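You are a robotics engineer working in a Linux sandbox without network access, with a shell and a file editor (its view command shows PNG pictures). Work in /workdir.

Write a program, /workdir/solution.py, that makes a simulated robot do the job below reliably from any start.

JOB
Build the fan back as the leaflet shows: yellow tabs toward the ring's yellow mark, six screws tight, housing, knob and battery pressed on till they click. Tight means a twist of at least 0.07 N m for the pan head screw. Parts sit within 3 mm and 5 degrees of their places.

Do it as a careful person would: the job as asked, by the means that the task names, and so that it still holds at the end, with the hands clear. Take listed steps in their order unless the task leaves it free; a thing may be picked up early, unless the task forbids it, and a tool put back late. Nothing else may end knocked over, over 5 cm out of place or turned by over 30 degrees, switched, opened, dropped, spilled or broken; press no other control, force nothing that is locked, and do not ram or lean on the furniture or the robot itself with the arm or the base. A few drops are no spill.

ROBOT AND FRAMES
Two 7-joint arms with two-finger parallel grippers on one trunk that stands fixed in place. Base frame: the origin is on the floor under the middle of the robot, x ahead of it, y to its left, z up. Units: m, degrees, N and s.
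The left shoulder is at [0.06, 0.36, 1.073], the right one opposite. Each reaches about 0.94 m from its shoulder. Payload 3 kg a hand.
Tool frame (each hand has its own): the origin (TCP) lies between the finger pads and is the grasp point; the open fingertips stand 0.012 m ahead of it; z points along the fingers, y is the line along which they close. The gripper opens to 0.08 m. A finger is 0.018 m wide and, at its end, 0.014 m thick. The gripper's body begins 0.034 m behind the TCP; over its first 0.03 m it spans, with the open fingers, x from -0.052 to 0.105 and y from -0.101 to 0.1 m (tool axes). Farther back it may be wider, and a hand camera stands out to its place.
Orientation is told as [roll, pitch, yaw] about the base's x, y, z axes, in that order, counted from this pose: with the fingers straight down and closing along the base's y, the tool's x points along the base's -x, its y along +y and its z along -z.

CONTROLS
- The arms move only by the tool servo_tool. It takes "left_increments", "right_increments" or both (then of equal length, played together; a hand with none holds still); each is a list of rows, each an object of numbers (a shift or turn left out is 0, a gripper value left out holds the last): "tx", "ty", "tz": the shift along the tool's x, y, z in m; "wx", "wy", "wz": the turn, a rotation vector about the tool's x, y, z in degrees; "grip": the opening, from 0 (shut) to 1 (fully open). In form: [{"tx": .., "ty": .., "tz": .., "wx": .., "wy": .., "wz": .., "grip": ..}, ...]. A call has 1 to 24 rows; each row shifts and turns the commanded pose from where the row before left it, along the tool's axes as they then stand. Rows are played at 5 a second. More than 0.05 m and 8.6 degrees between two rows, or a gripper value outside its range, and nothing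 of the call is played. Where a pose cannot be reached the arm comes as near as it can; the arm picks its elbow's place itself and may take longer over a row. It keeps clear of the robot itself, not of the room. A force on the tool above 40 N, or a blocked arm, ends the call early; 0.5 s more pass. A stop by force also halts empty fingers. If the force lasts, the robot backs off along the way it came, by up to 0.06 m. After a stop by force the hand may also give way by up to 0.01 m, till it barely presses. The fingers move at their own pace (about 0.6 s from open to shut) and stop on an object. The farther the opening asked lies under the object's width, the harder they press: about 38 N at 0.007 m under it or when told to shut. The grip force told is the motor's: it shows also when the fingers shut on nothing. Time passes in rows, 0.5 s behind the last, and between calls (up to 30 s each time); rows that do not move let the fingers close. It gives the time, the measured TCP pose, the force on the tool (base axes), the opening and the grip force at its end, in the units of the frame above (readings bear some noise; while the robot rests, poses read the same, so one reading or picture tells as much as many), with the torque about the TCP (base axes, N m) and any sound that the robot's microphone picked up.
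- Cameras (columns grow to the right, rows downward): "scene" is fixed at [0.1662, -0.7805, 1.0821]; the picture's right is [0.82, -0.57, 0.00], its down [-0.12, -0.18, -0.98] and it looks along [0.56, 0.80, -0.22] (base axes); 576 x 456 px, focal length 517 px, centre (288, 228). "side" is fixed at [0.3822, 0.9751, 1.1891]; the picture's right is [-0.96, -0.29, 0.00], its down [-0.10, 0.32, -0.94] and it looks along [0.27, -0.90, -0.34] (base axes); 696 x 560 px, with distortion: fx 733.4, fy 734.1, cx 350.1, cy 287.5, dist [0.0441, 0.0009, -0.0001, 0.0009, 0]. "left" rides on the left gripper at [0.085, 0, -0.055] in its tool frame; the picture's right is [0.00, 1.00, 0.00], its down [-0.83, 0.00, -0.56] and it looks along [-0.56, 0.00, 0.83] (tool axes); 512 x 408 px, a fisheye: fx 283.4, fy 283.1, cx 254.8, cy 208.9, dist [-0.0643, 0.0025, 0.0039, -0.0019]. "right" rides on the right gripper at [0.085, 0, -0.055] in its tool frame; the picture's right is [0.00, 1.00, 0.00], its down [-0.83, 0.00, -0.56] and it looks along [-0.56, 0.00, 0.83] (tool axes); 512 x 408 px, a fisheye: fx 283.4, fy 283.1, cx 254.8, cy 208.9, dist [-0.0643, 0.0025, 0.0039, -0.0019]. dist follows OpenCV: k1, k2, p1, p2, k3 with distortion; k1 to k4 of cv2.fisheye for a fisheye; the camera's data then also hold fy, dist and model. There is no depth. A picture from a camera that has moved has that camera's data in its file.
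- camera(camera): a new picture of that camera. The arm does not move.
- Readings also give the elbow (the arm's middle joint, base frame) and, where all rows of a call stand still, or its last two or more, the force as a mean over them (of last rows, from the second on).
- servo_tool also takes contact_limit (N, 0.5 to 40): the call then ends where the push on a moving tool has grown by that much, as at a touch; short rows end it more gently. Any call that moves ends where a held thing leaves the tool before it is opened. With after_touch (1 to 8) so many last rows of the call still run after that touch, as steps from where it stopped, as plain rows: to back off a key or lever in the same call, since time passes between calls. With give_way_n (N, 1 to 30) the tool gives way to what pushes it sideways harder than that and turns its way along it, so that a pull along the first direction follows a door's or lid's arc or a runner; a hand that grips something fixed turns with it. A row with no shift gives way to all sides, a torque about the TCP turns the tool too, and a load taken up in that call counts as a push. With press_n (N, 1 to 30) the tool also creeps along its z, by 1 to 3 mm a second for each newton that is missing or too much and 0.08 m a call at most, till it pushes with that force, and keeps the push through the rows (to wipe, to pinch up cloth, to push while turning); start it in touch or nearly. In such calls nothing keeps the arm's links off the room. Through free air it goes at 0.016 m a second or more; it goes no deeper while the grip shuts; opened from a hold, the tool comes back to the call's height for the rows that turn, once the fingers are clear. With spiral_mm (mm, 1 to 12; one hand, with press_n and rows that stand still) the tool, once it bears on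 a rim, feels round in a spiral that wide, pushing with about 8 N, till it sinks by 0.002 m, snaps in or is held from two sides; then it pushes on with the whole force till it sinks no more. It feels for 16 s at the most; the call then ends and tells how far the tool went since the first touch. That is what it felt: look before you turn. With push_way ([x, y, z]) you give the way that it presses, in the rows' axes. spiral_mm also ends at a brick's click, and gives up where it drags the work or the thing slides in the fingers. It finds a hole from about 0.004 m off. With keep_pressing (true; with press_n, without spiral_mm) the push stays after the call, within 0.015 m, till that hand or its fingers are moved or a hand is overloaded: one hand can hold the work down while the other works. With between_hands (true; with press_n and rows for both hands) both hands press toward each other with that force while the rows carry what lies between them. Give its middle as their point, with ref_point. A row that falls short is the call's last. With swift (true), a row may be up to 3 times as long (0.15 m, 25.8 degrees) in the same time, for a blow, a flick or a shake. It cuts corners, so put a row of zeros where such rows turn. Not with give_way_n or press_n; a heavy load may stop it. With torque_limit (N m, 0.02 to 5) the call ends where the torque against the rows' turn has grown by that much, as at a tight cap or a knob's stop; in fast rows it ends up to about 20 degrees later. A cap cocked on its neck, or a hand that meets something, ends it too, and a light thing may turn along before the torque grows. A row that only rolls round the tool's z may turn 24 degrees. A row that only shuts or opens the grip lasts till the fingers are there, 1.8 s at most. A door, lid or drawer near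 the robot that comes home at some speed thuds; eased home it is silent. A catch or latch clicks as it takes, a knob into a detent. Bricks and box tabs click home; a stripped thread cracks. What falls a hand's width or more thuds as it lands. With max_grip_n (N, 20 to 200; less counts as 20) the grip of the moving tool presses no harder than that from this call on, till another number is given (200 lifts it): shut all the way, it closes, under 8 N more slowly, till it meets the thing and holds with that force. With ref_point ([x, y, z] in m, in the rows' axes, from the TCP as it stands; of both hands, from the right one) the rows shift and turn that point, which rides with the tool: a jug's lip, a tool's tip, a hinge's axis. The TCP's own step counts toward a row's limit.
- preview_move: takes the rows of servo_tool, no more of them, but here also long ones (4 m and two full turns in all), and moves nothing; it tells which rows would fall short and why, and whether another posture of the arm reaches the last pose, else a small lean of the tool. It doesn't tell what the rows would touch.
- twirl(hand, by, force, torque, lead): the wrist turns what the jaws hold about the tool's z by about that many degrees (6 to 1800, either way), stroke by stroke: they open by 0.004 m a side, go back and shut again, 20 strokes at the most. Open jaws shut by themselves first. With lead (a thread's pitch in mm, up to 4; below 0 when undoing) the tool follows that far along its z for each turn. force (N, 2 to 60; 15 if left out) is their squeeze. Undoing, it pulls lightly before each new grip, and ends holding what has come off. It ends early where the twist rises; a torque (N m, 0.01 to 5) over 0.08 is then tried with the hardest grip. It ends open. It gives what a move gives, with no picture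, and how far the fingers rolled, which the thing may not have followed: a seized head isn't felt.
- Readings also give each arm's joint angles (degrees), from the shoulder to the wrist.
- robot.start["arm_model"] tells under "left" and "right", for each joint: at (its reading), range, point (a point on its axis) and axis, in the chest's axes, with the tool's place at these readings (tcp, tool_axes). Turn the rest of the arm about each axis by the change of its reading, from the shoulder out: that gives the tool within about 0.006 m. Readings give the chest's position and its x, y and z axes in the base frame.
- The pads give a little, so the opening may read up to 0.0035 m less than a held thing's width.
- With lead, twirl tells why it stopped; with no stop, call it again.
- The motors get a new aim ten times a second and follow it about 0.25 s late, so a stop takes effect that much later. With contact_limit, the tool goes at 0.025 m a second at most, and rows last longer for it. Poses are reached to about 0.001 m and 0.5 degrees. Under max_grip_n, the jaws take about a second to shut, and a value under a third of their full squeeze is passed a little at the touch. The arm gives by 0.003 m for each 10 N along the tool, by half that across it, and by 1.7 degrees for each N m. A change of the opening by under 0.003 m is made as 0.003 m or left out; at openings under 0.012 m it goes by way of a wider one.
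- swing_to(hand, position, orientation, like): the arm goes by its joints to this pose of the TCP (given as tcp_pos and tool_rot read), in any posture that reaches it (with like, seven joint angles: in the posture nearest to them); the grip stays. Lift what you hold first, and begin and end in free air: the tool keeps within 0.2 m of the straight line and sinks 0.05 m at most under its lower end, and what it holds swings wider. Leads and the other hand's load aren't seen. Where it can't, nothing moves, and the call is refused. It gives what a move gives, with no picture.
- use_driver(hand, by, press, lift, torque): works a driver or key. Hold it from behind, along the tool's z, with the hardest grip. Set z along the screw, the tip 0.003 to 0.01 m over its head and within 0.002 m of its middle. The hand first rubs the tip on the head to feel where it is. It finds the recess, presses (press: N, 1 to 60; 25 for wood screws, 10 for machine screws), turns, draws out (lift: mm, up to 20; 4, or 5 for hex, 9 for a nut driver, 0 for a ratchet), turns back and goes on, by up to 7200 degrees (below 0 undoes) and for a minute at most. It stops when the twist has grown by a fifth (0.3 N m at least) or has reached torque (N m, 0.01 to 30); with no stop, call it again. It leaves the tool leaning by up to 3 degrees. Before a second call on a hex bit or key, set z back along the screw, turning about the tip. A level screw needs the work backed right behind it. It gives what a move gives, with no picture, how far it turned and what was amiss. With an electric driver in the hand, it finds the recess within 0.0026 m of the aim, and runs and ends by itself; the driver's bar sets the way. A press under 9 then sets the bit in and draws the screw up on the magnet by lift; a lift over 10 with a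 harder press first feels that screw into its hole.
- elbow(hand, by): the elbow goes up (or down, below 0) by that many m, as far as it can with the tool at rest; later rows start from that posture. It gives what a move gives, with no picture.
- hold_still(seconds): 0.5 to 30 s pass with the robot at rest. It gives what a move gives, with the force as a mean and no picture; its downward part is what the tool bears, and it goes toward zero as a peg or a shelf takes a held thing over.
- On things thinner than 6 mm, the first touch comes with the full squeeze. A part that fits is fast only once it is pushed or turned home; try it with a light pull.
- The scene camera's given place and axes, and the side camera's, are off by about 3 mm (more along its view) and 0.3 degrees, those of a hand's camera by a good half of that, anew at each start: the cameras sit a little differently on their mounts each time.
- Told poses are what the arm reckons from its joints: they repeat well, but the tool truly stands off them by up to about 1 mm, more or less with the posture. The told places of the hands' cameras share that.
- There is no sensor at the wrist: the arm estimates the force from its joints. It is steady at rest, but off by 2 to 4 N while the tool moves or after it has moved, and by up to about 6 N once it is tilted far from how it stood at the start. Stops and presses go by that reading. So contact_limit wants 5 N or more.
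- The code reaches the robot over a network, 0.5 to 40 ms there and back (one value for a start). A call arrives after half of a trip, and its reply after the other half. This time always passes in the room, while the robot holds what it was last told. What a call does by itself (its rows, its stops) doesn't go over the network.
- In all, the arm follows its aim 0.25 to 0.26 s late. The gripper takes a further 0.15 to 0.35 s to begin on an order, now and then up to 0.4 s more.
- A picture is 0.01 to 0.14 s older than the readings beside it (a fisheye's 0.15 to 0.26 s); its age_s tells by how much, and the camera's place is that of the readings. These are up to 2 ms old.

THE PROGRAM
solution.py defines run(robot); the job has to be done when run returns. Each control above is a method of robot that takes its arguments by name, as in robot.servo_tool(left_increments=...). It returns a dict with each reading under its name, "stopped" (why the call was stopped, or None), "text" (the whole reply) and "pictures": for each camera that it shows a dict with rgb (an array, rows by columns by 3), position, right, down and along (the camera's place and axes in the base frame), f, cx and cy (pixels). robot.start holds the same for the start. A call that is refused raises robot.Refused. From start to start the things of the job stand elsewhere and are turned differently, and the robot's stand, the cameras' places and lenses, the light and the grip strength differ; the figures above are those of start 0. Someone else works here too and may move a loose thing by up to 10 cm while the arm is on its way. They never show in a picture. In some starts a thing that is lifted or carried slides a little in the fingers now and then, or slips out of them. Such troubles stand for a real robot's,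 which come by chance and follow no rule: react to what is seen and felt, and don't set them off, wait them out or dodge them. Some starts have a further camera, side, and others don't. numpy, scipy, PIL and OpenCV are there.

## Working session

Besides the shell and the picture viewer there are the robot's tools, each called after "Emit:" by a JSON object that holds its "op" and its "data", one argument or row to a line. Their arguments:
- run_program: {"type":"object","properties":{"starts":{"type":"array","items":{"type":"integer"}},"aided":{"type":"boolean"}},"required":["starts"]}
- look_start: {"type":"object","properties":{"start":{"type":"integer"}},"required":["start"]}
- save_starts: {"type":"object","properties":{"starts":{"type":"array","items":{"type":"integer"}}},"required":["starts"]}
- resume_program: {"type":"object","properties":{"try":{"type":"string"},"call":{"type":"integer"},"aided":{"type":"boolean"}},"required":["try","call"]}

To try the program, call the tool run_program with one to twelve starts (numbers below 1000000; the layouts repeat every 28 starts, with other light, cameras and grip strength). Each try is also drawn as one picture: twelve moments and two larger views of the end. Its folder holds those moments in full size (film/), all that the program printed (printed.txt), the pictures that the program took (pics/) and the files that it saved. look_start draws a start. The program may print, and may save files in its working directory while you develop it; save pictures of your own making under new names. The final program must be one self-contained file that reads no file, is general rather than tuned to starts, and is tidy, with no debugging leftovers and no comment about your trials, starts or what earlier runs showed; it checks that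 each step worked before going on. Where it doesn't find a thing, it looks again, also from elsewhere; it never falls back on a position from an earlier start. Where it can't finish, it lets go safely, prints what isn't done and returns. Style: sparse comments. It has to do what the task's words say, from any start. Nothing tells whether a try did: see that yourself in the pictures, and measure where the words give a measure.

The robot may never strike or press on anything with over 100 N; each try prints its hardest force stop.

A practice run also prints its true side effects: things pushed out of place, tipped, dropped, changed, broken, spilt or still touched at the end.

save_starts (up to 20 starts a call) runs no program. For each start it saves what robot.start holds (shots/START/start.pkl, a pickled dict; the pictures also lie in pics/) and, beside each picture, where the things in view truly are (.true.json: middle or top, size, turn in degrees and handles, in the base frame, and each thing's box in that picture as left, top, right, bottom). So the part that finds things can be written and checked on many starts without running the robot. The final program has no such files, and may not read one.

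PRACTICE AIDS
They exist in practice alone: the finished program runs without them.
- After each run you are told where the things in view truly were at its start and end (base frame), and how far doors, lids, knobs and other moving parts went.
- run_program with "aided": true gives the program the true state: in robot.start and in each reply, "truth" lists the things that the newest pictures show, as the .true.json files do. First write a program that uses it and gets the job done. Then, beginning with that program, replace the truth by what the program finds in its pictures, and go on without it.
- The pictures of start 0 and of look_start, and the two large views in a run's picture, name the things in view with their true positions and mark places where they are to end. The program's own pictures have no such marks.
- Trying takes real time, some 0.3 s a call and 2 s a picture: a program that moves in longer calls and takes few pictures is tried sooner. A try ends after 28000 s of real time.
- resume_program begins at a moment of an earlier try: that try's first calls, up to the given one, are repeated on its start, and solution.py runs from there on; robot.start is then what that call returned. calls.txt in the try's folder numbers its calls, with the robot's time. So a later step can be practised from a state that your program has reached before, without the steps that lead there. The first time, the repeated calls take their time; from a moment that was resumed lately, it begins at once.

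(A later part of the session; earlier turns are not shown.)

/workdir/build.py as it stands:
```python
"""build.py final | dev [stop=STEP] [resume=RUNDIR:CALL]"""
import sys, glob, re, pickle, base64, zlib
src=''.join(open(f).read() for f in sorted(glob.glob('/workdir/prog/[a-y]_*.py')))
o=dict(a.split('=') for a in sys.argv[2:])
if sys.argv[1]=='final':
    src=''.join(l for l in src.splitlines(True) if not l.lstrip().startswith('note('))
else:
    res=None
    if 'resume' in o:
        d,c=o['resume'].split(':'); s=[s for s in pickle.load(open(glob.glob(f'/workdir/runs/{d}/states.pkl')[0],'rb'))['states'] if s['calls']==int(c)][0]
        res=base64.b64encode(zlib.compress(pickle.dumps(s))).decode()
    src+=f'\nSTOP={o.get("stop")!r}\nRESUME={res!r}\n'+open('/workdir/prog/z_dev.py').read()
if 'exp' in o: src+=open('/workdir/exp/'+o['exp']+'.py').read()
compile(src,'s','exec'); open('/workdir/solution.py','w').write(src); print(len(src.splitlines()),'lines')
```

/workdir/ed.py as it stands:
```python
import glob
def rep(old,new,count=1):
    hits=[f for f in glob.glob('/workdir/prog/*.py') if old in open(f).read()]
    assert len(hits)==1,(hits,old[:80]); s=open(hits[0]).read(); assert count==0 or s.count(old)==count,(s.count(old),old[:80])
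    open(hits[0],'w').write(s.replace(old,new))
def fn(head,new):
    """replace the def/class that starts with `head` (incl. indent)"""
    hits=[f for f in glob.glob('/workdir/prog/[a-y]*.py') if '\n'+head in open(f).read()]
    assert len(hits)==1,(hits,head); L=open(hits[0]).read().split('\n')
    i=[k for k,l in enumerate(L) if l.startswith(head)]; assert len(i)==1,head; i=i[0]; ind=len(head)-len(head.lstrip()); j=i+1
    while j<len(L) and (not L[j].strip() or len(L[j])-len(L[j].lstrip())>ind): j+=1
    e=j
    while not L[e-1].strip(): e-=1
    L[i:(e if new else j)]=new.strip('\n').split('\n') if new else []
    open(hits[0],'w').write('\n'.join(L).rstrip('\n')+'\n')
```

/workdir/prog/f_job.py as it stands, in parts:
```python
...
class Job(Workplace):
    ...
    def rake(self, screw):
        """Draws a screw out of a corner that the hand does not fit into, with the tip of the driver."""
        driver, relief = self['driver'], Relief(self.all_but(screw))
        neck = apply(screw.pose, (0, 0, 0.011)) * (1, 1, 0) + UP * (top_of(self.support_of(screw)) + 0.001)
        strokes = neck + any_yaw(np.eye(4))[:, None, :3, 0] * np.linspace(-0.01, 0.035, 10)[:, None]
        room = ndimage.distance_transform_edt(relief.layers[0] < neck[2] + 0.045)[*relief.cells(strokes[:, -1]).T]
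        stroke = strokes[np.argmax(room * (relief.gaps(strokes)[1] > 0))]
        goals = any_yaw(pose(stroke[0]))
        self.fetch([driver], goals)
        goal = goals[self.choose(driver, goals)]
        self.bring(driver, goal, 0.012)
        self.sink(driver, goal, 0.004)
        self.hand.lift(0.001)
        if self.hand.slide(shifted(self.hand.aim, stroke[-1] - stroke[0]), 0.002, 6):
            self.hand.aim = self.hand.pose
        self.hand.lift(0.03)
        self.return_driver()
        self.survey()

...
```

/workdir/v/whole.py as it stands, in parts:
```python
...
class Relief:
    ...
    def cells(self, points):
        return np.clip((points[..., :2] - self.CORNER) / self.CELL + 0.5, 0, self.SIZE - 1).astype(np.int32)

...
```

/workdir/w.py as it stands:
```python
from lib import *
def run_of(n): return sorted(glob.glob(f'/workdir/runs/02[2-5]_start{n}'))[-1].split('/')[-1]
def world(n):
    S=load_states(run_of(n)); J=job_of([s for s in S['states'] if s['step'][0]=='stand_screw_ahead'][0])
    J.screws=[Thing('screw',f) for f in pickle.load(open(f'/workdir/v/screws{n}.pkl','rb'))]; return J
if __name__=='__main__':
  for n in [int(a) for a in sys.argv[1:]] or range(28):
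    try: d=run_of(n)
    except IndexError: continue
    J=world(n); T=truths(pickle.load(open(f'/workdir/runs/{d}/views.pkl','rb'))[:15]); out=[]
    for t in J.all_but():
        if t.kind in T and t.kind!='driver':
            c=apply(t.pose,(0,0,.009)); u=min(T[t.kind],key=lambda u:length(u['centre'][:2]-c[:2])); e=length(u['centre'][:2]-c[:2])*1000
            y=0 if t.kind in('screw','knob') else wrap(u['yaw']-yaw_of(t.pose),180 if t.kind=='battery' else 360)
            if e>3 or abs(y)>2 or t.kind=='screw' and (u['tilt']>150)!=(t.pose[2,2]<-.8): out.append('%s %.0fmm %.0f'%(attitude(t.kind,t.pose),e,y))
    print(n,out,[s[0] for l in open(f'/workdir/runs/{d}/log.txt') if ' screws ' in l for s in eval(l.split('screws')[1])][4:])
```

```bash
cd /workdir && export OMP_NUM_THREADS=1 OPENBLAS_NUM_THREADS=1; python - <<'E'
from ed import *
rep("[*relief.cells(strokes[:, -1]).T]","[tuple(relief.cells(strokes[:, -1]).T)]")
E
for i in $(seq 110); do pgrep -f "python dry.py" >/dev/null || break; sleep 5; done; sed -n '20,40p' v/dry.txt | cut -c1-420
```

```text
19 [0.7 0.1] cpu 85s sim 1302s short 0: ~lyR1.2 lyR0.0 ~lyR2.9 lyR0.0 ~lyR1.6 lyR0.1 ~lyR3.1 lyR0.2 ~lyR5.1 lyR0.5 ~haR1.1 ~lyR12.2 lyR1.5 guL0.0 stL1.4 stR2.4 drR0.0 guL0.6 stL1.1 stL1.7 drR0.6 haR0.0 stR1.1 stR0.7 drR0.0 guL1.0 hoR1.4 knL0.7 v v baR0.6
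21 [0.61 0.1 ] cpu 63s sim 1124s short 0: ~lyR1.0 lyR0.0 ~lyR1.0 lyR0.0 ~lyR3.3 lyR0.3 ~lyR1.1 lyR0.0 ~inR2.6 lyL0.7 v ~haL1.1 ~lyR13.3 v lyR2.6 guL0.0 stL1.1 stL1.1 stL1.8 stR2.3 drR0.0 haR0.0 stR0.8 stR1.0 drR0.0 hoR0.8 knR0.1 baR0.0
22 [ 0.71 -0.  ] cpu 30s sim 1117s short 0: lyR0.1 lyR0.3 ~lyR2.9 lyR0.2 ~lyR1.3 lyR0.2 ~inR3.8 lyR0.4 ~lyR2.1 lyR0.8 v guL0.0 stR1.9 v stR1.0 stR1.8 drR0.0 guR0.0 stR1.7 drR0.0 haR2.1 stR0.8 stR0.7 drR0.0 guR0.2 hoR1.1 knR0.1 baR0.0
20 [ 0.65 -0.05] cpu 161s sim 728s short 0: lyR0.0 lyL2.4 v ~lyR2.4 v lyR0.0 ~lyR5.0 lyR0.5 ~lyR2.9 lyR0.7 v guL0.0 stR1.6 v stR1.1 stL3.7 v stR2.4 v drR0.1 haR1.6 stR0.7 [seat_screw: no grasp suits the screw] [ 0.167 -0.245] GIVEUP 
23 [0.61 0.1 ] cpu 50s sim 1136s short 0: ~lyR0.6 lyR0.0 ~lyR0.9 lyR0.0 ~lyL4.8 v lyL0.1 ~lyR2.6 v lyR0.1 ~lyR4.6 lyR0.8 ~lyR3.2 lyL1.2 v guL0.0 stL1.1 stL1.1 stL1.8 stR2.4 drR0.0 ~haR1.7 haR0.0 stR0.7 stR1.0 drR0.0 hoR1.7 knR0.3 baR3.6
24 [ 0.66 -0.05] cpu 54s sim 1044s short 0: lyR0.2 ~lyR1.1 lyR0.2 ~lyR4.5 lyR0.0 ~lyR2.9 lyR0.5 ~lyR7.2 lyR0.8 ~lyR3.8 lyR0.8 v guL0.0 stR1.7 v stR1.0 stL3.7 v stR2.3 v drR0.0 haR1.3 stR0.7 stR0.7 drR0.0 hoR0.8 knR0.3 baR0.0
25 [ 0.76 -0.  ] cpu 31s sim 1133s short 0: lyR2.4 lyR2.9 ~lyR2.1 lyR0.1 ~lyR3.8 lyR0.5 ~lyR2.0 lyR0.5 ~lyR3.9 lyR1.5 v guL0.1 stR1.7 v stR1.8 drR0.0 guR0.1 stR1.1 stR1.7 drR0.0 haR0.2 stR0.8 stL3.2 v stR1.3 v drR0.0 guR0.1 hoR1.6 knR1.0 ~baR3.2 baR0.2
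26 [0.66 0.1 ] cpu 28s sim 1042s short 0: lyR0.0 lyR0.5 lyR4.1 ~lyR1.7 lyR0.5 ~lyR2.1 lyR0.8 ~lyR3.9 lyL1.1 v guL0.0 stL2.4 stL1.1 stL1.8 stR2.4 drR0.0 ~haR2.1 haR0.3 stR0.8 stL1.3 v v drR0.6 hoR1.1 knR0.1 baR0.0
27 [0.76 0.05] cpu 44s sim 1243s short 0: ~lyR4.0 lyR0.1 ~lyR3.9 lyR0.1 ~lyR5.3 lyR0.2 ~lyR3.8 lyR0.8 ~lyR8.8 lyR2.4 ~lyR6.5 lyR2.4 guL0.3 stR2.7 v stR1.8 drR0.0 guL0.6 v stR1.7 v stR1.7 drR0.0 haR2.5 stL2.9 v v stR1.4 v drR1.0 guR1.8 hoR1.2 ~knR3.4 knR1.4 baR0.5
```

```bash
cd /workdir && python build.py dev && rm -rf keep/prog_040 && cp -r prog keep/prog_040
```

```text
2054 lines
```

Emit:
{"op": "run_program", "data": {
  "starts": [142,143,144,146,149,150,152,154,156,160,161,164],
  "aided": true
}}

```text
start 142: the program ran to its end; ended at 1515 s after 1088 calls; force stops 0; side effects: none; picture: runs/040_start142/film.png
truly, at the start (base frame, m): domed wire guard middle [0.604, 0.462, 0.787], turned -51.0 degrees; short carry handle middle [0.706, -0.098, 0.773], turned -94.0 degrees; pan head screw middle [0.637, -0.151, 0.753], turned -16.0 degrees; pan head screw middle [0.403, -0.112, 0.754], turned 26.0 degrees; pan head screw middle [0.788, -0.058, 0.754], turned 135.0 degrees; pan head screw middle [0.456, -0.176, 0.754], turned -32.0 degrees; pan head screw middle [0.657, -0.34, 0.754], turned 94.0 degrees; pan head screw middle [0.624, -0.212, 0.753], turned -116.0 degrees; control housing middle [0.593, -0.279, 0.766], turned -171.0 degrees; ribbed speed knob middle [0.487, -0.099, 0.758], turned -105.0 degrees; small battery middle [0.456, -0.263, 0.772], turned -66.0 degrees; electric cross screwdriver middle [0.729, -0.233, 0.909], turned -90.0 degrees; rim ring middle [0.605, 0.1, 0.778], turned -90.0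 degrees; cross screwdriver middle [0.73, -0.316, 0.851], turned -90.0 degrees; way bar (green end pushed in: it drives in; red: o middle [0.724, -0.233, 0.858], slid to 0.005 (shut -0.005, open 0.005); electric cross screwdriver shaft middle [0.73, -0.233, 0.805], turned to -0.0 degrees (shut 0.0, open 360.0)
truly, at the end (base frame, m): domed wire guard middle [0.607, 0.099, 0.822], turned -90.0 degrees; short carry handle middle [0.608, 0.18, 0.878], turned -90.0 degrees; pan head screw middle [0.699, 0.192, 0.788], turned 70.0 degrees; pan head screw middle [0.653, 0.169, 0.853], turned -49.0 degrees; pan head screw middle [0.515, 0.191, 0.788], turned -161.0 degrees; pan head screw middle [0.515, 0.008, 0.788], turned 42.0 degrees; pan head screw middle [0.699, 0.008, 0.788], turned -18.0 degrees; pan head screw middle [0.561, 0.169, 0.853], turned -122.0 degrees; control housing middle [0.607, 0.086, 0.86], turned -89.0 degrees; ribbed speed knob middle [0.607, 0.123, 0.876], turned -75.0 degrees; small battery middle [0.608, 0.065, 0.889], turned -89.0 degrees
truly, parts that move: way bar (green end pushed in: it drives in; red: o slides from -5 (shut) to 5 (open) mm: 5 at the start, 5 to 5 on the way, 5 at the end; electric cross screwdriver shaft turns from 0 (shut) to 360 (open) degrees: -0 at the start, -15090.1 to -0 on the way, -15090.1 at the end

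start 143: the program ran to its end; ended at 1700 s after 1204 calls; force stops 1, the hardest at 42 N; side effects: fb battery is still touched; picture: runs/040_start143/film.png
truly, at the start (base frame, m): domed wire guard middle [0.728, 0.336, 0.787], turned 124.0 degrees; short carry handle middle [0.914, -0.194, 0.773], turned -102.0 degrees; pan head screw middle [0.568, -0.013, 0.754], turned -5.0 degrees; pan head screw middle [0.618, -0.322, 0.754], turned -131.0 degrees; pan head screw middle [0.62, -0.4, 0.754], turned -151.0 degrees; pan head screw middle [0.77, -0.46, 0.753], turned 110.0 degrees; pan head screw middle [0.709, -0.332, 0.754], turned 62.0 degrees; pan head screw middle [0.557, -0.242, 0.754], turned 12.0 degrees; control housing middle [0.775, -0.345, 0.766], turned -80.0 degrees; ribbed speed knob middle [0.628, -0.181, 0.758], turned -46.0 degrees; small battery middle [0.633, -0.25, 0.772], turned -87.0 degrees; electric cross screwdriver middle [0.879, -0.333, 0.909], turned -90.0 degrees; cross screwdriver middle [0.88, -0.416, 0.851], turned -90.0 degrees; way bar (green end pushed in: it drives in; red: o middle [0.874, -0.333, 0.858], slid to 0.005 (shut -0.005, open 0.005); rim ring middle [0.755, 0.0, 0.778], turned -90.0 degrees; electric cross screwdriver shaft middle [0.88, -0.333, 0.805], turned to -0.0 degrees (shut 0.0, open 360.0)
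truly, at the end (base frame, m): domed wire guard middle [0.651, -0.218, 0.821], turned -142.0 degrees; short carry handle middle [0.712, -0.171, 0.884], turned -142.0 degrees; pan head screw middle [0.782, -0.233, 0.796], turned -10.0 degrees; pan head screw middle [0.637, -0.345, 0.781], turned 43.0 degrees; pan head screw middle [0.67, -0.087, 0.794], turned -96.0 degrees; pan head screw middle [0.732, -0.213, 0.858], turned 102.0 degrees; pan head screw middle [0.525, -0.2, 0.779], turned -111.0 degrees; pan head screw middle [0.676, -0.14, 0.858], turned -141.0 degrees; control housing middle [0.638, -0.227, 0.858], turned -142.0 degrees; ribbed speed knob middle [0.666, -0.205, 0.877], turned -95.0 degrees; small battery middle [0.619, -0.241, 0.885], turned -143.0 degrees; rim ring middle [0.654, -0.216, 0.778], turned -142.0 degrees; way bar (green end pushed in: it drives in; red: o middle [0.874, -0.333, 0.858], slid to 0.005 (shut -0.005, open 0.005); electric cross screwdriver middle [0.879, -0.333, 0.909], turned -90.0 degrees; electric cross screwdriver shaft middle [0.88, -0.333, 0.805], turned to -15162.2 degrees (shut 0.0, open 360.0); cross screwdriver middle [0.88, -0.416, 0.851], turned -90.0 degrees
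truly, parts that move: way bar (green end pushed in: it drives in; red: o slides from -5 (shut) to 5 (open) mm: 5 at the start, 5 to 5 on the way, 5 at the end; electric cross screwdriver shaft turns from 0 (shut) to 360 (open) degrees: -0 at the start, -15162.2 to -0 on the way, -15162.2 at the end
stand_screw_ahead: the grasp on the screw failed
mount: the battery did not click
mount: stopped (right hand): the force on the tool passed its limit at 42 N (the readings are from after the stop); the commanded pose is now the measured one
mount: the right arm fell short
mount: the right arm fell short
mount: the right arm fell short

start 144: the program ran to its end; ended at 1224 s after 898 calls; force stops 0; side effects: none; picture: runs/040_start144/film.png
truly, at the start (base frame, m): domed wire guard middle [0.804, 0.403, 0.787], turned -17.0 degrees; short carry handle middle [0.899, -0.116, 0.773], turned 41.0 degrees; pan head screw middle [0.642, -0.149, 0.753], turned -179.0 degrees; pan head screw middle [0.692, -0.151, 0.754], turned -155.0 degrees; pan head screw middle [0.789, -0.385, 0.753], turned 131.0 degrees; pan head screw middle [0.71, -0.292, 0.753], turned 81.0 degrees; pan head screw middle [0.656, -0.068, 0.753], turned 173.0 degrees; pan head screw middle [0.829, -0.411, 0.754], turned -89.0 degrees; control housing middle [0.812, -0.284, 0.766], turned -85.0 degrees; ribbed speed knob middle [0.635, -0.288, 0.758], turned -5.0 degrees; small battery middle [0.699, -0.224, 0.772], turned -21.0 degrees; rim ring middle [0.805, 0.1, 0.778], turned -90.0 degrees
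truly, at the end (base frame, m): domed wire guard middle [0.806, 0.1, 0.822], turned -90.0 degrees; short carry handle middle [0.899, -0.116, 0.773], turned 41.0 degrees; pan head screw middle [0.79, -0.105, 0.771], turned -114.0 degrees; pan head screw middle [0.76, -0.105, 0.771], turned 115.0 degrees; pan head screw middle [0.79, -0.165, 0.771], turned 175.0 degrees; pan head screw middle [0.76, -0.135, 0.771], turned -137.0 degrees; pan head screw middle [0.714, 0.192, 0.792], turned 152.0 degrees; pan head screw middle [0.79, -0.135, 0.771], turned 163.0 degrees; control housing middle [0.812, -0.284, 0.766], turned -85.0 degrees; ribbed speed knob middle [0.635, -0.288, 0.758], turned -5.0 degrees; small battery middle [0.699, -0.224, 0.772], turned -21.0 degrees; leaflet middle [1.132, 0.203, 0.883], turned -93.0 degrees; rim ring middle [0.806, 0.1, 0.778], turned -90.0 degrees
truly, parts that move: way bar (green end pushed in: it drives in; red: o slides from -5 (shut) to 5 (open) mm: 5 at the start, 5 to 5 on the way, 5 at the end; electric cross screwdriver shaft turns from 0 (shut) to 360 (open) degrees: -0 at the start, -0 to -0 on the way, -0 at the end
stand_screw_ahead: stopped (right hand): the held thing left the tool; the commanded pose is now the measured one
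stand_screw_ahead: the grasp on the screw failed
seat_screw: stopped in row 9 (left hand): the held thing left the tool; the commanded pose is now the measured one
seat_screw: not to be seen: a screw
seat_screw: not to be seen: a screw
seat_screw: not to be seen: a screw

start 146: the program ran to its end; ended at 2133 s after 1468 calls; force stops 2, the hardest at 40 N; side effects: none; picture: runs/040_start146/film.png
truly, at the start (base frame, m): domed wire guard middle [0.712, 0.454, 0.787], turned 65.0 degrees; short carry handle middle [0.788, -0.102, 0.773], turned -100.0 degrees; pan head screw middle [0.708, -0.372, 0.754], turned 128.0 degrees; pan head screw middle [0.577, -0.132, 0.754], turned -41.0 degrees; pan head screw middle [0.586, -0.247, 0.754], turned -123.0 degrees; pan head screw middle [0.757, -0.158, 0.754], turned 57.0 degrees; pan head screw middle [0.526, -0.021, 0.754], turned -65.0 degrees; pan head screw middle [0.66, -0.267, 0.754], turned -55.0 degrees; control housing middle [0.73, -0.268, 0.766], turned -90.0 degrees; ribbed speed knob middle [0.783, -0.248, 0.758], turned 83.0 degrees; small battery middle [0.589, -0.333, 0.772], turned -110.0 degrees; rim ring middle [0.705, 0.1, 0.778], turned -90.0 degrees; electric cross screwdriver middle [0.829, -0.233, 0.909], turned -90.0 degrees; cross screwdriver middle [0.83, -0.316, 0.851], turned -90.0 degrees; way bar (green end pushed in: it drives in; red: o middle [0.824, -0.233, 0.858], slid to 0.005 (shut -0.005, open 0.005)
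truly, at the end (base frame, m): domed wire guard middle [0.704, 0.1, 0.822], turned -90.0 degrees; short carry handle middle [0.704, 0.181, 0.878], turned -90.0 degrees; pan head screw middle [0.612, 0.008, 0.788], turned -81.0 degrees; pan head screw middle [0.796, 0.192, 0.788], turned 103.0 degrees; pan head screw middle [0.612, 0.192, 0.788], turned -82.0 degrees; pan head screw middle [0.658, 0.17, 0.853], turned 9.0 degrees; control housing middle [0.704, 0.087, 0.86], turned -89.0 degrees; ribbed speed knob middle [0.703, 0.124, 0.876], turned 157.0 degrees; small battery middle [0.704, 0.066, 0.889], turned -89.0 degrees
truly, parts that move: way bar (green end pushed in: it drives in; red: o slides from -5 (shut) to 5 (open) mm: 5 at the start, 5 to 5 on the way, 5 at the end; electric cross screwdriver shaft turns from 0 (shut) to 360 (open) degrees: -0 at the start, -15344.6 to -0 on the way, -15344.6 at the end
stand_screw_ahead: the grasp on the screw failed
stand_screw_ahead: stopped (right hand): the held thing left the tool; the commanded pose is now the measured one
stand_screw_ahead: the screw is not where it should be
mount: the grasp on the guard failed
mount: stopped in row 5 (left hand): the held thing left the tool; the commanded pose is now the measured one
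mount: stopped in row 4 (right hand): the held thing left the tool; the commanded pose is now the measured one

start 149: the program ran to its end; ended at 2017 s after 1449 calls; force stops 1, the hardest at 40 N; side effects: none; picture: runs/040_start149/film.png
truly, at the start (base frame, m): domed wire guard middle [0.701, 0.322, 0.787], turned -114.0 degrees; short carry handle middle [0.901, -0.204, 0.773], turned -93.0 degrees; pan head screw middle [0.874, -0.155, 0.754], turned -16.0 degrees; pan head screw middle [0.804, -0.23, 0.754], turned 95.0 degrees; pan head screw middle [0.598, -0.163, 0.753], turned -111.0 degrees; pan head screw middle [0.889, -0.107, 0.754], turned -173.0 degrees; pan head screw middle [0.806, -0.193, 0.754], turned -143.0 degrees; pan head screw middle [0.565, -0.201, 0.754], turned 66.0 degrees; control housing middle [0.693, -0.424, 0.766], turned 99.0 degrees; ribbed speed knob middle [0.549, -0.273, 0.758], turned 90.0 degrees; small battery middle [0.583, -0.434, 0.772], turned -109.0 degrees; electric cross screwdriver middle [0.829, -0.333, 0.909], turned -90.0 degrees; cross screwdriver middle [0.83, -0.416, 0.851], turned -90.0 degrees; way bar (green end pushed in: it drives in; red: o middle [0.824, -0.333, 0.858], slid to 0.005 (shut -0.005, open 0.005); electric cross screwdriver shaft middle [0.83, -0.333, 0.805], turned to -0.0 degrees (shut 0.0, open 360.0); rim ring middle [0.705, 0.0, 0.778], turned -90.0 degrees
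truly, at the end (base frame, m): domed wire guard middle [0.707, 0.001, 0.822], turned -90.0 degrees; short carry handle middle [0.709, 0.082, 0.878], turned -90.0 degrees; pan head screw middle [0.799, 0.093, 0.788], turned -78.0 degrees; pan head screw middle [0.753, 0.071, 0.853], turned 117.0 degrees; pan head screw middle [0.615, -0.091, 0.788], turned -23.0 degrees; pan head screw middle [0.615, 0.093, 0.788], turned -22.0 degrees; pan head screw middle [0.799, -0.091, 0.788], turned -12.0 degrees; pan head screw middle [0.661, 0.071, 0.853], turned 69.0 degrees; control housing middle [0.707, -0.012, 0.86], turned -89.0 degrees; ribbed speed knob middle [0.706, 0.025, 0.876], turned -176.0 degrees; small battery middle [0.708, -0.033, 0.889], turned -89.0 degrees
truly, parts that move: way bar (green end pushed in: it drives in; red: o slides from -5 (shut) to 5 (open) mm: 5 at the start, 5 to 5 on the way, 5 at the end; electric cross screwdriver shaft turns from 0 (shut) to 360 (open) degrees: -0 at the start, -15194.6 to -0 on the way, -15194.6 at the end
stand_screw_ahead: the grasp on the screw failed

start 150: the program ran to its end; ended at 1699 s after 1261 calls; force stops 0; side effects: none; picture: runs/040_start150/film.png
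truly, at the start (base frame, m): domed wire guard middle [0.838, 0.415, 0.787], turned -93.0 degrees; short carry handle middle [0.868, -0.133, 0.773], turned 149.0 degrees; pan head screw middle [0.629, -0.147, 0.754], turned -7.0 degrees; pan head screw middle [0.644, -0.097, 0.754], turned 90.0 degrees; pan head screw middle [0.645, -0.216, 0.753], turned -158.0 degrees; pan head screw middle [0.835, -0.232, 0.754], turned -154.0 degrees; pan head screw middle [0.692, -0.21, 0.754], turned -131.0 degrees; pan head screw middle [0.713, -0.271, 0.754], turned -170.0 degrees; control housing middle [0.796, -0.36, 0.766], turned 167.0 degrees; ribbed speed knob middle [0.756, -0.267, 0.758], turned -104.0 degrees; small battery middle [0.696, -0.144, 0.772], turned -94.0 degrees; rim ring middle [0.805, 0.1, 0.778], turned -90.0 degrees
truly, at the end (base frame, m): domed wire guard middle [0.806, 0.099, 0.822], turned 39.0 degrees; short carry handle middle [0.743, 0.048, 0.878], turned 39.0 degrees; pan head screw middle [0.792, -0.03, 0.788], turned 33.0 degrees; pan head screw middle [0.676, 0.112, 0.788], turned -145.0 degrees; pan head screw middle [0.781, 0.019, 0.853], turned -129.0 degrees; pan head screw middle [0.819, 0.228, 0.788], turned -115.0 degrees; pan head screw middle [0.935, 0.086, 0.788], turned 77.0 degrees; pan head screw middle [0.723, 0.091, 0.853], turned -48.0 degrees; control housing middle [0.796, -0.36, 0.766], turned 167.0 degrees; ribbed speed knob middle [0.756, -0.267, 0.758], turned -104.0 degrees; small battery middle [0.696, -0.144, 0.772], turned -94.0 degrees
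truly, parts that move: way bar (green end pushed in: it drives in; red: o slides from -5 (shut) to 5 (open) mm: 5 at the start, 5 to 5 on the way, 5 at the end; electric cross screwdriver shaft turns from 0 (shut) to 360 (open) degrees: -0 at the start, -15388.7 to -0 on the way, -15388.7 at the end
mount: the grasp on the handle failed
mount: the hand met something on its way down
Stopped, since the bit sticks in a screw. Not done: housing, knob, battery, 1 of the screws.

start 152: the program ran to its end; ended at 1787 s after 1239 calls; force stops 0; side effects: none; picture: runs/040_start152/film.png
truly, at the start (base frame, m): domed wire guard middle [0.794, 0.41, 0.787], turned 3.0 degrees; short carry handle middle [0.633, -0.417, 0.773], turned 139.0 degrees; pan head screw middle [0.565, -0.161, 0.754], turned 175.0 degrees; pan head screw middle [0.896, -0.177, 0.754], turned 57.0 degrees; pan head screw middle [0.615, -0.155, 0.754], turned -38.0 degrees; pan head screw middle [0.742, -0.315, 0.754], turned 123.0 degrees; control housing middle [0.775, -0.435, 0.766], turned 98.0 degrees; ribbed speed knob middle [0.66, -0.159, 0.758], turned 125.0 degrees; small battery middle [0.617, -0.27, 0.772], turned -115.0 degrees; electric cross screwdriver middle [0.879, -0.283, 0.909], turned -90.0 degrees; cross screwdriver middle [0.88, -0.366, 0.851], turned -90.0 degrees; way bar (green end pushed in: it drives in; red: o middle [0.874, -0.283, 0.858], slid to 0.005 (shut -0.005, open 0.005); electric cross screwdriver shaft middle [0.88, -0.283, 0.805], turned to -0.0 degrees (shut 0.0, open 360.0)
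truly, at the end (base frame, m): domed wire guard middle [0.757, 0.05, 0.822], turned -90.0 degrees; short carry handle middle [0.758, 0.131, 0.878], turned -90.0 degrees; pan head screw middle [0.711, 0.12, 0.853], turned 30.0 degrees; pan head screw middle [0.665, 0.141, 0.788], turned -157.0 degrees; pan head screw middle [0.803, 0.12, 0.853], turned -171.0 degrees; pan head screw middle [0.849, 0.141, 0.788], turned -53.0 degrees; pan head screw middle [0.665, -0.043, 0.788], turned -62.0 degrees; control housing middle [0.757, 0.037, 0.86], turned -89.0 degrees; ribbed speed knob middle [0.757, 0.074, 0.876], turned 128.0 degrees; small battery middle [0.758, 0.016, 0.889], turned -89.0 degrees
truly, parts that move: way bar (green end pushed in: it drives in; red: o slides from -5 (shut) to 5 (open) mm: 5 at the start, 5 to 5 on the way, 5 at the end; electric cross screwdriver shaft turns from 0 (shut) to 360 (open) degrees: -0 at the start, -15255.2 to -0 on the way, -15255.2 at the end
mount: the housing did not click
mount: stopped (right hand): the held thing left the tool; the commanded pose is now the measured one

start 154: the program ran to its end; ended at 1764 s after 1370 calls; force stops 0; side effects: none; picture: runs/040_start154/film.png
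truly, at the start (base frame, m): domed wire guard middle [0.577, 0.42, 0.787], turned -63.0 degrees; short carry handle middle [0.661, -0.182, 0.773], turned -90.0 degrees; pan head screw middle [0.587, -0.124, 0.753], turned -90.0 degrees; pan head screw middle [0.478, -0.25, 0.754], turned -74.0 degrees; pan head screw middle [0.49, -0.334, 0.754], turned 119.0 degrees; pan head screw middle [0.681, -0.131, 0.754], turned -102.0 degrees; pan head screw middle [0.383, -0.125, 0.754], turned 175.0 degrees; pan head screw middle [0.398, -0.174, 0.754], turned -139.0 degrees; control housing middle [0.576, -0.352, 0.766], turned 93.0 degrees; ribbed speed knob middle [0.596, -0.236, 0.758], turned -60.0 degrees; small battery middle [0.408, -0.265, 0.772], turned -163.0 degrees; rim ring middle [0.555, 0.05, 0.778], turned -90.0 degrees; electric cross screwdriver middle [0.679, -0.283, 0.909], turned -90.0 degrees; cross screwdriver middle [0.68, -0.366, 0.851], turned -90.0 degrees; way bar (green end pushed in: it drives in; red: o middle [0.674, -0.283, 0.858], slid to 0.005 (shut -0.005, open 0.005); electric cross screwdriver shaft middle [0.68, -0.283, 0.805], turned to -0.0 degrees (shut 0.0, open 360.0)
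truly, at the end (base frame, m): domed wire guard middle [0.553, 0.049, 0.822], turned -90.0 degrees; short carry handle middle [0.554, 0.131, 0.878], turned -90.0 degrees; pan head screw middle [0.645, 0.142, 0.788], turned 126.0 degrees; pan head screw middle [0.599, 0.119, 0.853], turned 35.0 degrees; pan head screw middle [0.507, 0.119, 0.853], turned -71.0 degrees; pan head screw middle [0.461, -0.042, 0.788], turned 43.0 degrees; control housing middle [0.727, -0.066, 0.772], turned -96.0 degrees; ribbed speed knob middle [0.596, -0.236, 0.758], turned -60.0 degrees; small battery middle [0.408, -0.265, 0.772], turned -163.0 degrees; rim ring middle [0.553, 0.05, 0.778], turned -90.0 degrees; leaflet middle [0.863, 0.009, 0.883], turned -98.0 degrees
truly, parts that move: way bar (green end pushed in: it drives in; red: o slides from -5 (shut) to 5 (open) mm: 5 at the start, 5 to 5 on the way, 5 at the end; electric cross screwdriver shaft turns from 0 (shut) to 360 (open) degrees: -0 at the start, -15183.3 to -0 on the way, -15183.3 at the end
stand_screw_ahead: the screw is not where it should be
seat_screw: stopped (right hand): the held thing left the tool; the commanded pose is now the measured one
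mount: stopped (right hand): the held thing left the tool; the commanded pose is now the measured one
mount: not to be seen: housing
mount: not to be seen: housing
mount: not to be seen: housing

start 156: the program ran to its end; ended at 2205 s after 1619 calls; force stops 0; side effects: none; picture: runs/040_start156/film.png
truly, at the start (base frame, m): domed wire guard middle [0.742, 0.452, 0.787], turned -91.0 degrees; short carry handle middle [0.928, -0.113, 0.773], turned 83.0 degrees; pan head screw middle [0.539, -0.278, 0.754], turned 52.0 degrees; pan head screw middle [0.527, -0.181, 0.754], turned -68.0 degrees; pan head screw middle [0.52, -0.32, 0.753], turned -143.0 degrees; pan head screw middle [0.701, -0.211, 0.754], turned 36.0 degrees; pan head screw middle [0.739, -0.121, 0.754], turned 30.0 degrees; pan head screw middle [0.618, -0.242, 0.753], turned -139.0 degrees; control housing middle [0.67, -0.37, 0.766], turned -7.0 degrees; ribbed speed knob middle [0.771, -0.069, 0.758], turned -85.0 degrees; small battery middle [0.578, -0.102, 0.772], turned -137.0 degrees; rim ring middle [0.705, 0.1, 0.778], turned -90.0 degrees; electric cross screwdriver middle [0.829, -0.233, 0.909], turned -90.0 degrees; cross screwdriver middle [0.83, -0.316, 0.851], turned -90.0 degrees; way bar (green end pushed in: it drives in; red: o middle [0.824, -0.233, 0.858], slid to 0.005 (shut -0.005, open 0.005); electric cross screwdriver shaft middle [0.83, -0.233, 0.805], turned to -0.0 degrees (shut 0.0, open 360.0)
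truly, at the end (base frame, m): domed wire guard middle [0.705, 0.099, 0.822], turned -90.0 degrees; short carry handle middle [0.705, 0.18, 0.878], turned -90.0 degrees; pan head screw middle [0.796, 0.007, 0.788], turned 118.0 degrees; pan head screw middle [0.796, 0.191, 0.788], turned -148.0 degrees; pan head screw middle [0.751, 0.169, 0.853], turned 18.0 degrees; pan head screw middle [0.612, 0.007, 0.788], turned -154.0 degrees; control housing middle [0.705, 0.086, 0.86], turned -90.0 degrees; ribbed speed knob middle [0.705, 0.123, 0.876], turned -86.0 degrees; small battery middle [0.705, 0.065, 0.889], turned -89.0 degrees
truly, parts that move: way bar (green end pushed in: it drives in; red: o slides from -5 (shut) to 5 (open) mm: 5 at the start, 5 to 5 on the way, 5 at the end; electric cross screwdriver shaft turns from 0 (shut) to 360 (open) degrees: -0 at the start, -15197.1 to -0 on the way, -15197.1 at the end
stand_screw_ahead: the screw is not where it should be
stand_screw_ahead: stopped in row 8 (right hand): the held thing left the tool; the commanded pose is now the measured one
stand_screw_ahead: stopped (right hand): the held thing left the tool; the commanded pose is now the measured one
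mount: stopped in row 4 (right hand): the held thing left the tool; the commanded pose is now the measured one

start 160: the program ran to its end; ended at 1992 s after 1350 calls; force stops 0; side effects: none; picture: runs/040_start160/film.png
truly, at the start (base frame, m): domed wire guard middle [0.656, 0.285, 0.787], turned -129.0 degrees; short carry handle middle [0.737, -0.293, 0.773], turned -86.0 degrees; pan head screw middle [0.472, -0.428, 0.754], turned 122.0 degrees; pan head screw middle [0.804, -0.244, 0.754], turned 179.0 degrees; pan head screw middle [0.481, -0.254, 0.753], turned -63.0 degrees; pan head screw middle [0.498, -0.289, 0.754], turned 61.0 degrees; pan head screw middle [0.46, -0.197, 0.753], turned 123.0 degrees; pan head screw middle [0.829, -0.298, 0.754], turned 168.0 degrees; control housing middle [0.646, -0.512, 0.766], turned 63.0 degrees; ribbed speed knob middle [0.554, -0.271, 0.758], turned 95.0 degrees; small battery middle [0.541, -0.403, 0.772], turned 131.0 degrees; rim ring middle [0.655, -0.05, 0.778], turned -90.0 degrees; electric cross screwdriver middle [0.779, -0.383, 0.909], turned -90.0 degrees
truly, at the end (base frame, m): domed wire guard middle [0.656, -0.051, 0.822], turned -90.0 degrees; short carry handle middle [0.657, 0.031, 0.878], turned -90.0 degrees; pan head screw middle [0.61, 0.019, 0.853], turned 23.0 degrees; pan head screw middle [0.748, -0.143, 0.788], turned -93.0 degrees; pan head screw middle [0.564, 0.041, 0.788], turned 31.0 degrees; pan head screw middle [0.748, 0.041, 0.788], turned 157.0 degrees; pan head screw middle [0.564, -0.143, 0.788], turned -37.0 degrees; pan head screw middle [0.702, 0.019, 0.853], turned -107.0 degrees; control housing middle [0.656, -0.064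, 0.86], turned -90.0 degrees; ribbed speed knob middle [0.656, -0.027, 0.876], turned 155.0 degrees; small battery middle [0.656, -0.085, 0.889], turned -91.0 degrees
truly, parts that move: way bar (green end pushed in: it drives in; red: o slides from -5 (shut) to 5 (open) mm: 5 at the start, 5 to 5 on the way, 5 at the end; electric cross screwdriver shaft turns from 0 (shut) to 360 (open) degrees: -0 at the start, -15690.8 to -0 on the way, -15690.7 at the end
mount: the handle is not where it should be
seat_screw: no grasp suits the screw

start 161: the program ran to its end; ended at 1962 s after 1291 calls; force stops 1, the hardest at 40 N; side effects: none; picture: runs/040_start161/film.png
truly, at the start (base frame, m): domed wire guard middle [0.644, 0.405, 0.787], turned 2.0 degrees; short carry handle middle [0.685, -0.124, 0.773], turned -84.0 degrees; pan head screw middle [0.485, -0.121, 0.754], turned -177.0 degrees; pan head screw middle [0.436, -0.244, 0.754], turned 49.0 degrees; pan head screw middle [0.662, -0.173, 0.754], turned -20.0 degrees; pan head screw middle [0.507, -0.16, 0.754], turned -160.0 degrees; pan head screw middle [0.455, -0.063, 0.759], turned -144.0 degrees; pan head screw middle [0.769, -0.142, 0.754], turned -138.0 degrees; control housing middle [0.626, -0.308, 0.766], turned -104.0 degrees; ribbed speed knob middle [0.505, -0.203, 0.758], turned -30.0 degrees; small battery middle [0.502, -0.327, 0.772], turned 70.0 degrees; rim ring middle [0.605, 0.1, 0.778], turned -90.0 degrees; electric cross screwdriver middle [0.729, -0.233, 0.909], turned -90.0 degrees; cross screwdriver middle [0.73, -0.316, 0.851], turned -90.0 degrees; way bar (green end pushed in: it drives in; red: o middle [0.724, -0.233, 0.858],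 slid to 0.005 (shut -0.005, open 0.005); leaflet middle [0.924, 0.084, 0.883], turned -81.0 degrees
truly, at the end (base frame, m): domed wire guard middle [0.603, 0.1, 0.822], turned -90.0 degrees; short carry handle middle [0.603, 0.181, 0.878], turned -90.0 degrees; pan head screw middle [0.695, 0.008, 0.788], turned 140.0 degrees; pan head screw middle [0.556, 0.17, 0.857], turned -101.0 degrees; pan head screw middle [0.511, 0.008, 0.788], turned 53.0 degrees; pan head screw middle [0.695, 0.192, 0.788], turned -29.0 degrees; pan head screw middle [0.841, -0.193, 0.753], turned -176.0 degrees; control housing middle [0.626, -0.308, 0.766], turned -104.0 degrees; ribbed speed knob middle [0.505, -0.203, 0.758], turned -30.0 degrees; small battery middle [0.502, -0.327, 0.772], turned 70.0 degrees; electric cross screwdriver middle [0.733, -0.233, 0.909], turned -90.0 degrees; way bar (green end pushed in: it drives in; red: o middle [0.727, -0.233, 0.859], slid to 0.005 (shut -0.005, open 0.005); cross screwdriver middle [0.73, -0.316, 0.851], turned -90.0 degrees; electric cross screwdriver shaft middle [0.73, -0.233, 0.805], turned to -10375.4 degrees (shut 0.0, open 360.0); leaflet middle [0.924, 0.084, 0.883], turned -81.0 degrees; rim ring middle [0.603, 0.1, 0.778], turned -90.0 degrees
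truly, parts that move: way bar (green end pushed in: it drives in; red: o slides from -5 (shut) to 5 (open) mm: 5 at the start, 5 to 5 on the way, 5 at the end; electric cross screwdriver shaft turns from 0 (shut) to 360 (open) degrees: -0 at the start, -10375.4 to -0 on the way, -10375.4 at the end
stand_screw_ahead: stopped in row 1 (right hand): the force on the tool passed its limit at 40 N (the readings are from after the stop); the commanded pose is now the measured one
stand_screw_ahead: the grasp on the screw failed
stand_screw_ahead: the screw is not where it should be
seat_screw: no grasp suits the screw
seat_screw: no grasp suits the screw
seat_screw: no grasp suits the screw

start 164: the program ran to its end; ended at 1556 s after 1141 calls; force stops 0; side effects: none; picture: runs/040_start164/film.png
truly, at the start (base frame, m): domed wire guard middle [0.699, 0.237, 0.787], turned -5.0 degrees; short carry handle middle [0.806, -0.28, 0.773], turned 52.0 degrees; pan head screw middle [0.526, -0.349, 0.754], turned 108.0 degrees; pan head screw middle [0.468, -0.186, 0.754], turned -79.0 degrees; pan head screw middle [0.561, -0.269, 0.754], turned -141.0 degrees; pan head screw middle [0.605, -0.214, 0.754], turned 32.0 degrees; pan head screw middle [0.628, -0.375, 0.754], turned 11.0 degrees; pan head screw middle [0.713, -0.367, 0.754], turned -158.0 degrees; control housing middle [0.689, -0.512, 0.766], turned 128.0 degrees; ribbed speed knob middle [0.46, -0.343, 0.758], turned 128.0 degrees; small battery middle [0.57, -0.489, 0.772], turned -100.0 degrees; rim ring middle [0.655, -0.05, 0.778], turned -90.0 degrees; leaflet middle [0.979, 0.042, 0.883], turned -93.0 degrees; electric cross screwdriver middle [0.779, -0.383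, 0.909], turned -90.0 degrees; way bar (green end pushed in: it drives in; red: o middle [0.774, -0.383, 0.858], slid to 0.005 (shut -0.005, open 0.005); cross screwdriver middle [0.78, -0.466, 0.851], turned -90.0 degrees
truly, at the end (base frame, m): domed wire guard middle [0.655, -0.05, 0.822], turned -90.0 degrees; short carry handle middle [0.656, 0.031, 0.878], turned -90.0 degrees; pan head screw middle [0.747, 0.042, 0.788], turned 84.0 degrees; pan head screw middle [0.747, -0.142, 0.788], turned 21.0 degrees; pan head screw middle [0.563, -0.142, 0.788], turned 5.0 degrees; pan head screw middle [0.563, 0.042, 0.788], turned 158.0 degrees; pan head screw middle [0.701, 0.02, 0.853], turned -177.0 degrees; pan head screw middle [0.609, 0.02, 0.853], turned -45.0 degrees; control housing middle [0.655, -0.063, 0.86], turned -89.0 degrees; ribbed speed knob middle [0.654, -0.026, 0.876], turned 114.0 degrees; small battery middle [0.656, -0.084, 0.889], turned -89.0 degrees
truly, parts that move: way bar (green end pushed in: it drives in; red: o slides from -5 (shut) to 5 (open) mm: 5 at the start, 5 to 5 on the way, 5 at the end; electric cross screwdriver shaft turns from 0 (shut) to 360 (open) degrees: -0 at the start, -15311.8 to -0 on the way, -15311.8 at the end
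stand_screw_ahead: the grasp on the screw failed
```

```bash
cd /workdir; echo == 143; ./lg 040_start143 1095 | cut -c1-175 | head -50; echo == 150;  ./lg 040_start150 1195 | cut -c1-175 | head -40
```

```text
== 143
1095 sunk [1.8 1.6 .7] F [-3 2 -3] w 36.4 err [.1 -1.4 -.7] yaw -2.3 
1101 see guard v94 .60 [2.3 -1.7 0] .6 err [-.3 1.3 0] yaw -.2 
1101 STEP mount ('housing',)
1101 plan housing [775.8 -345.4 750] right .8 direct [0 0 10]
1106 see housing v95 .70 [-1.6 -.3 0] .2 err [.7 .7 -.5] yaw -.1 
1111 gripped w 64.2 z .2 err [.6 .5 .3] 
1117 see guard v96 .52 [-1 1.7 0] .6 err [.7 -.4 0] yaw -.8 
1122 brought [-.1 -.3 18.8] F [0 2 3] w 64.2 err [.7 .8 .2] yaw .2 [0 0 1]
1123 sunk [.2 0 1] F [0 1 4] w 64.2 err [.4 .6 0] yaw .2 
1124 felt [-4.1 -1.3 1] F [-2 1 4] w 64.2 err [.8 1.1 0] yaw .1 tilt 1 
1125 felt [-1.1 -.7 -.9] F [-2 3 1] w 64.2 err [-.2 .3 .9] yaw .1 
1131 see housing v97 .71 [-1.5 -1.3 0] -1 err [1.1 .9 0] yaw .2 
1131 STEP mount ('knob',)
1131 plan knob [627.7 -182.7 750] right 1 direct [0 0 86]
1136 see knob v98 .85 [.5 .8 0] 0 err [-.3 .9 -.5] 
1141 gripped w 22.9 z -.2 err [-.1 .5 .7] 
1148 see housing v99 .72 [0 -1.1 0] -.7 err [-.4 .7 0] yaw -.1 
1152 brought [-.1 .3 12.3] F [-1 1 2] w 22.8 err [-.3 .4 -.3] [0 0 90]
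1153 sunk [-.1 .8 1] F [-2 3 5] w 22.8 err [-.3 .9 0] 
1154 felt [-.4 2.3 -.3] F [1 3 5] w 22.8 err [.1 .3 .3] 
1161 see knob v100 .71 [-.8 1.9 0] 0 err [.4 .7 0] 
1161 STEP mount ('battery',)
1161 plan battery [633.4 -251.6 750] right 0 direct [0 0 -87]
1168 see battery v101 .64 [-.7 .6 0] -180 err [.3 1 0] yaw -.3 
1168 plan battery [632.7 -251 750] right 0 direct [0 0 93]
1180 gripped w 51.1 z .3 err [-.7 1.3 -.3] yaw -.6 
1186 see housing v102 .73 [.1 -.5 0] .1 err [-.5 2.1 0] yaw -.2 
1189 brought [.1 -.2 12.1] F [0 1 1] w 51 err [.3 1.4 .4] [0 0 90]
1190 ! heard: snap
1190 sunk [-.5 .3 .8] F [-1 3 -5] w 51 err [-.1 .8 -.3] yaw -.1 
1191 felt [.5 -.5 -.1] F [0 11 6] w 51 err [-.1 1.7 -.4] yaw .4 
1192 felt [-3.4 .2 -.1] F [0 2 2] w 51 err [-.2 2 -.4] yaw .4 
1193 felt [-2 -.8 -.4] F [-7 -2 9] w 51.2 err [-.7 3.2 -.1] yaw .7 
1193 PRINT mount: the battery did not click
1197 ! stopped (right hand): the force on the tool passed its limit at 42 N 
1197 swung off [1 -1 -1 -2 1 3 -1] 28.4
1197 PRINT mount: stopped (right hand): the force on the tool passed its limit at 42 N 
1199 swung off [1 -2 -1 1 -1 -2 2] 15.7
1199 PRINT mount: the right arm fell short
1201 swung off [-1 -2 1 1 0 -1 2] 21.7
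1201 PRINT mount: the right arm fell short
1203 swung off [-1 -1 1 1 0 -2 0] 7.8
1204 swung off [-1 -2 1 0 -1 1 -2] 20.5
1204 PRINT mount: the right arm fell short
1204 END cpu 88
== 150
1197 dab [-4.7 .7 3.3] True
1200 dab [-6.3 .3 1.4] True
1203 ! heard: click
1203 driven [-5.5 .6 -3.6] F [-3 0 11] [-.62 .05 .62] w 41.9 [5.8 1.5 .3] ax [-.05 0 -15269.4] 
1210 likeness .9 -4.0
1218 likeness .89 -2.0
1226 likeness .94 -5.0
1234 likeness .94 -4.0
1235 PRINT Stopped since the bit sticks in a screw Not done: housing knob battery 1 of the screws.
1243 brought [-.6 -.1 67.8] F [-1 0 -3] w 42 [6.2 1.6 .2] ax [-.04 0 -15269.4] [0 -34 0]
1244 sunk [-.5 -.4 63.7] F [-2 -2 -2] w 42 [6.1 1.9 .3] ax [-.04 0 -15269.4] 
1246 sunk [2.5 1.5 63.7] F [-2 -1 -2] w 42 [5.1 1 .3] ax [-.04 0 -15288.2] 
1248 sunk [-.4 2.2 63.4] F [0 2 -2] w 42 [6 1.3 .6] ax [-.05 0 -15313.9] 
1250 sunk [2.4 -1.8 63.7] F [-2 -2 -3] w 42 [6.2 1.3 .3] ax [-.04 0 -15350] 
1252 sunk [-4 .6 52.9] F [-3 0 -3] w 42 [5.6 .9 .1] ax [-.04 0 -15365.1] 
1254 sunk [.1 -3.1 63.8] F [0 2 -3] w 42 [5.5 1.6 .2] ax [-.04 0 -15388.7] 
1256 sunk [-3.7 -.5 21.6] F [-1 2 -3] w 42 [5.3 1 .4] ax [-.04 -.01 -15388.7] 
1261 END cpu 101
```

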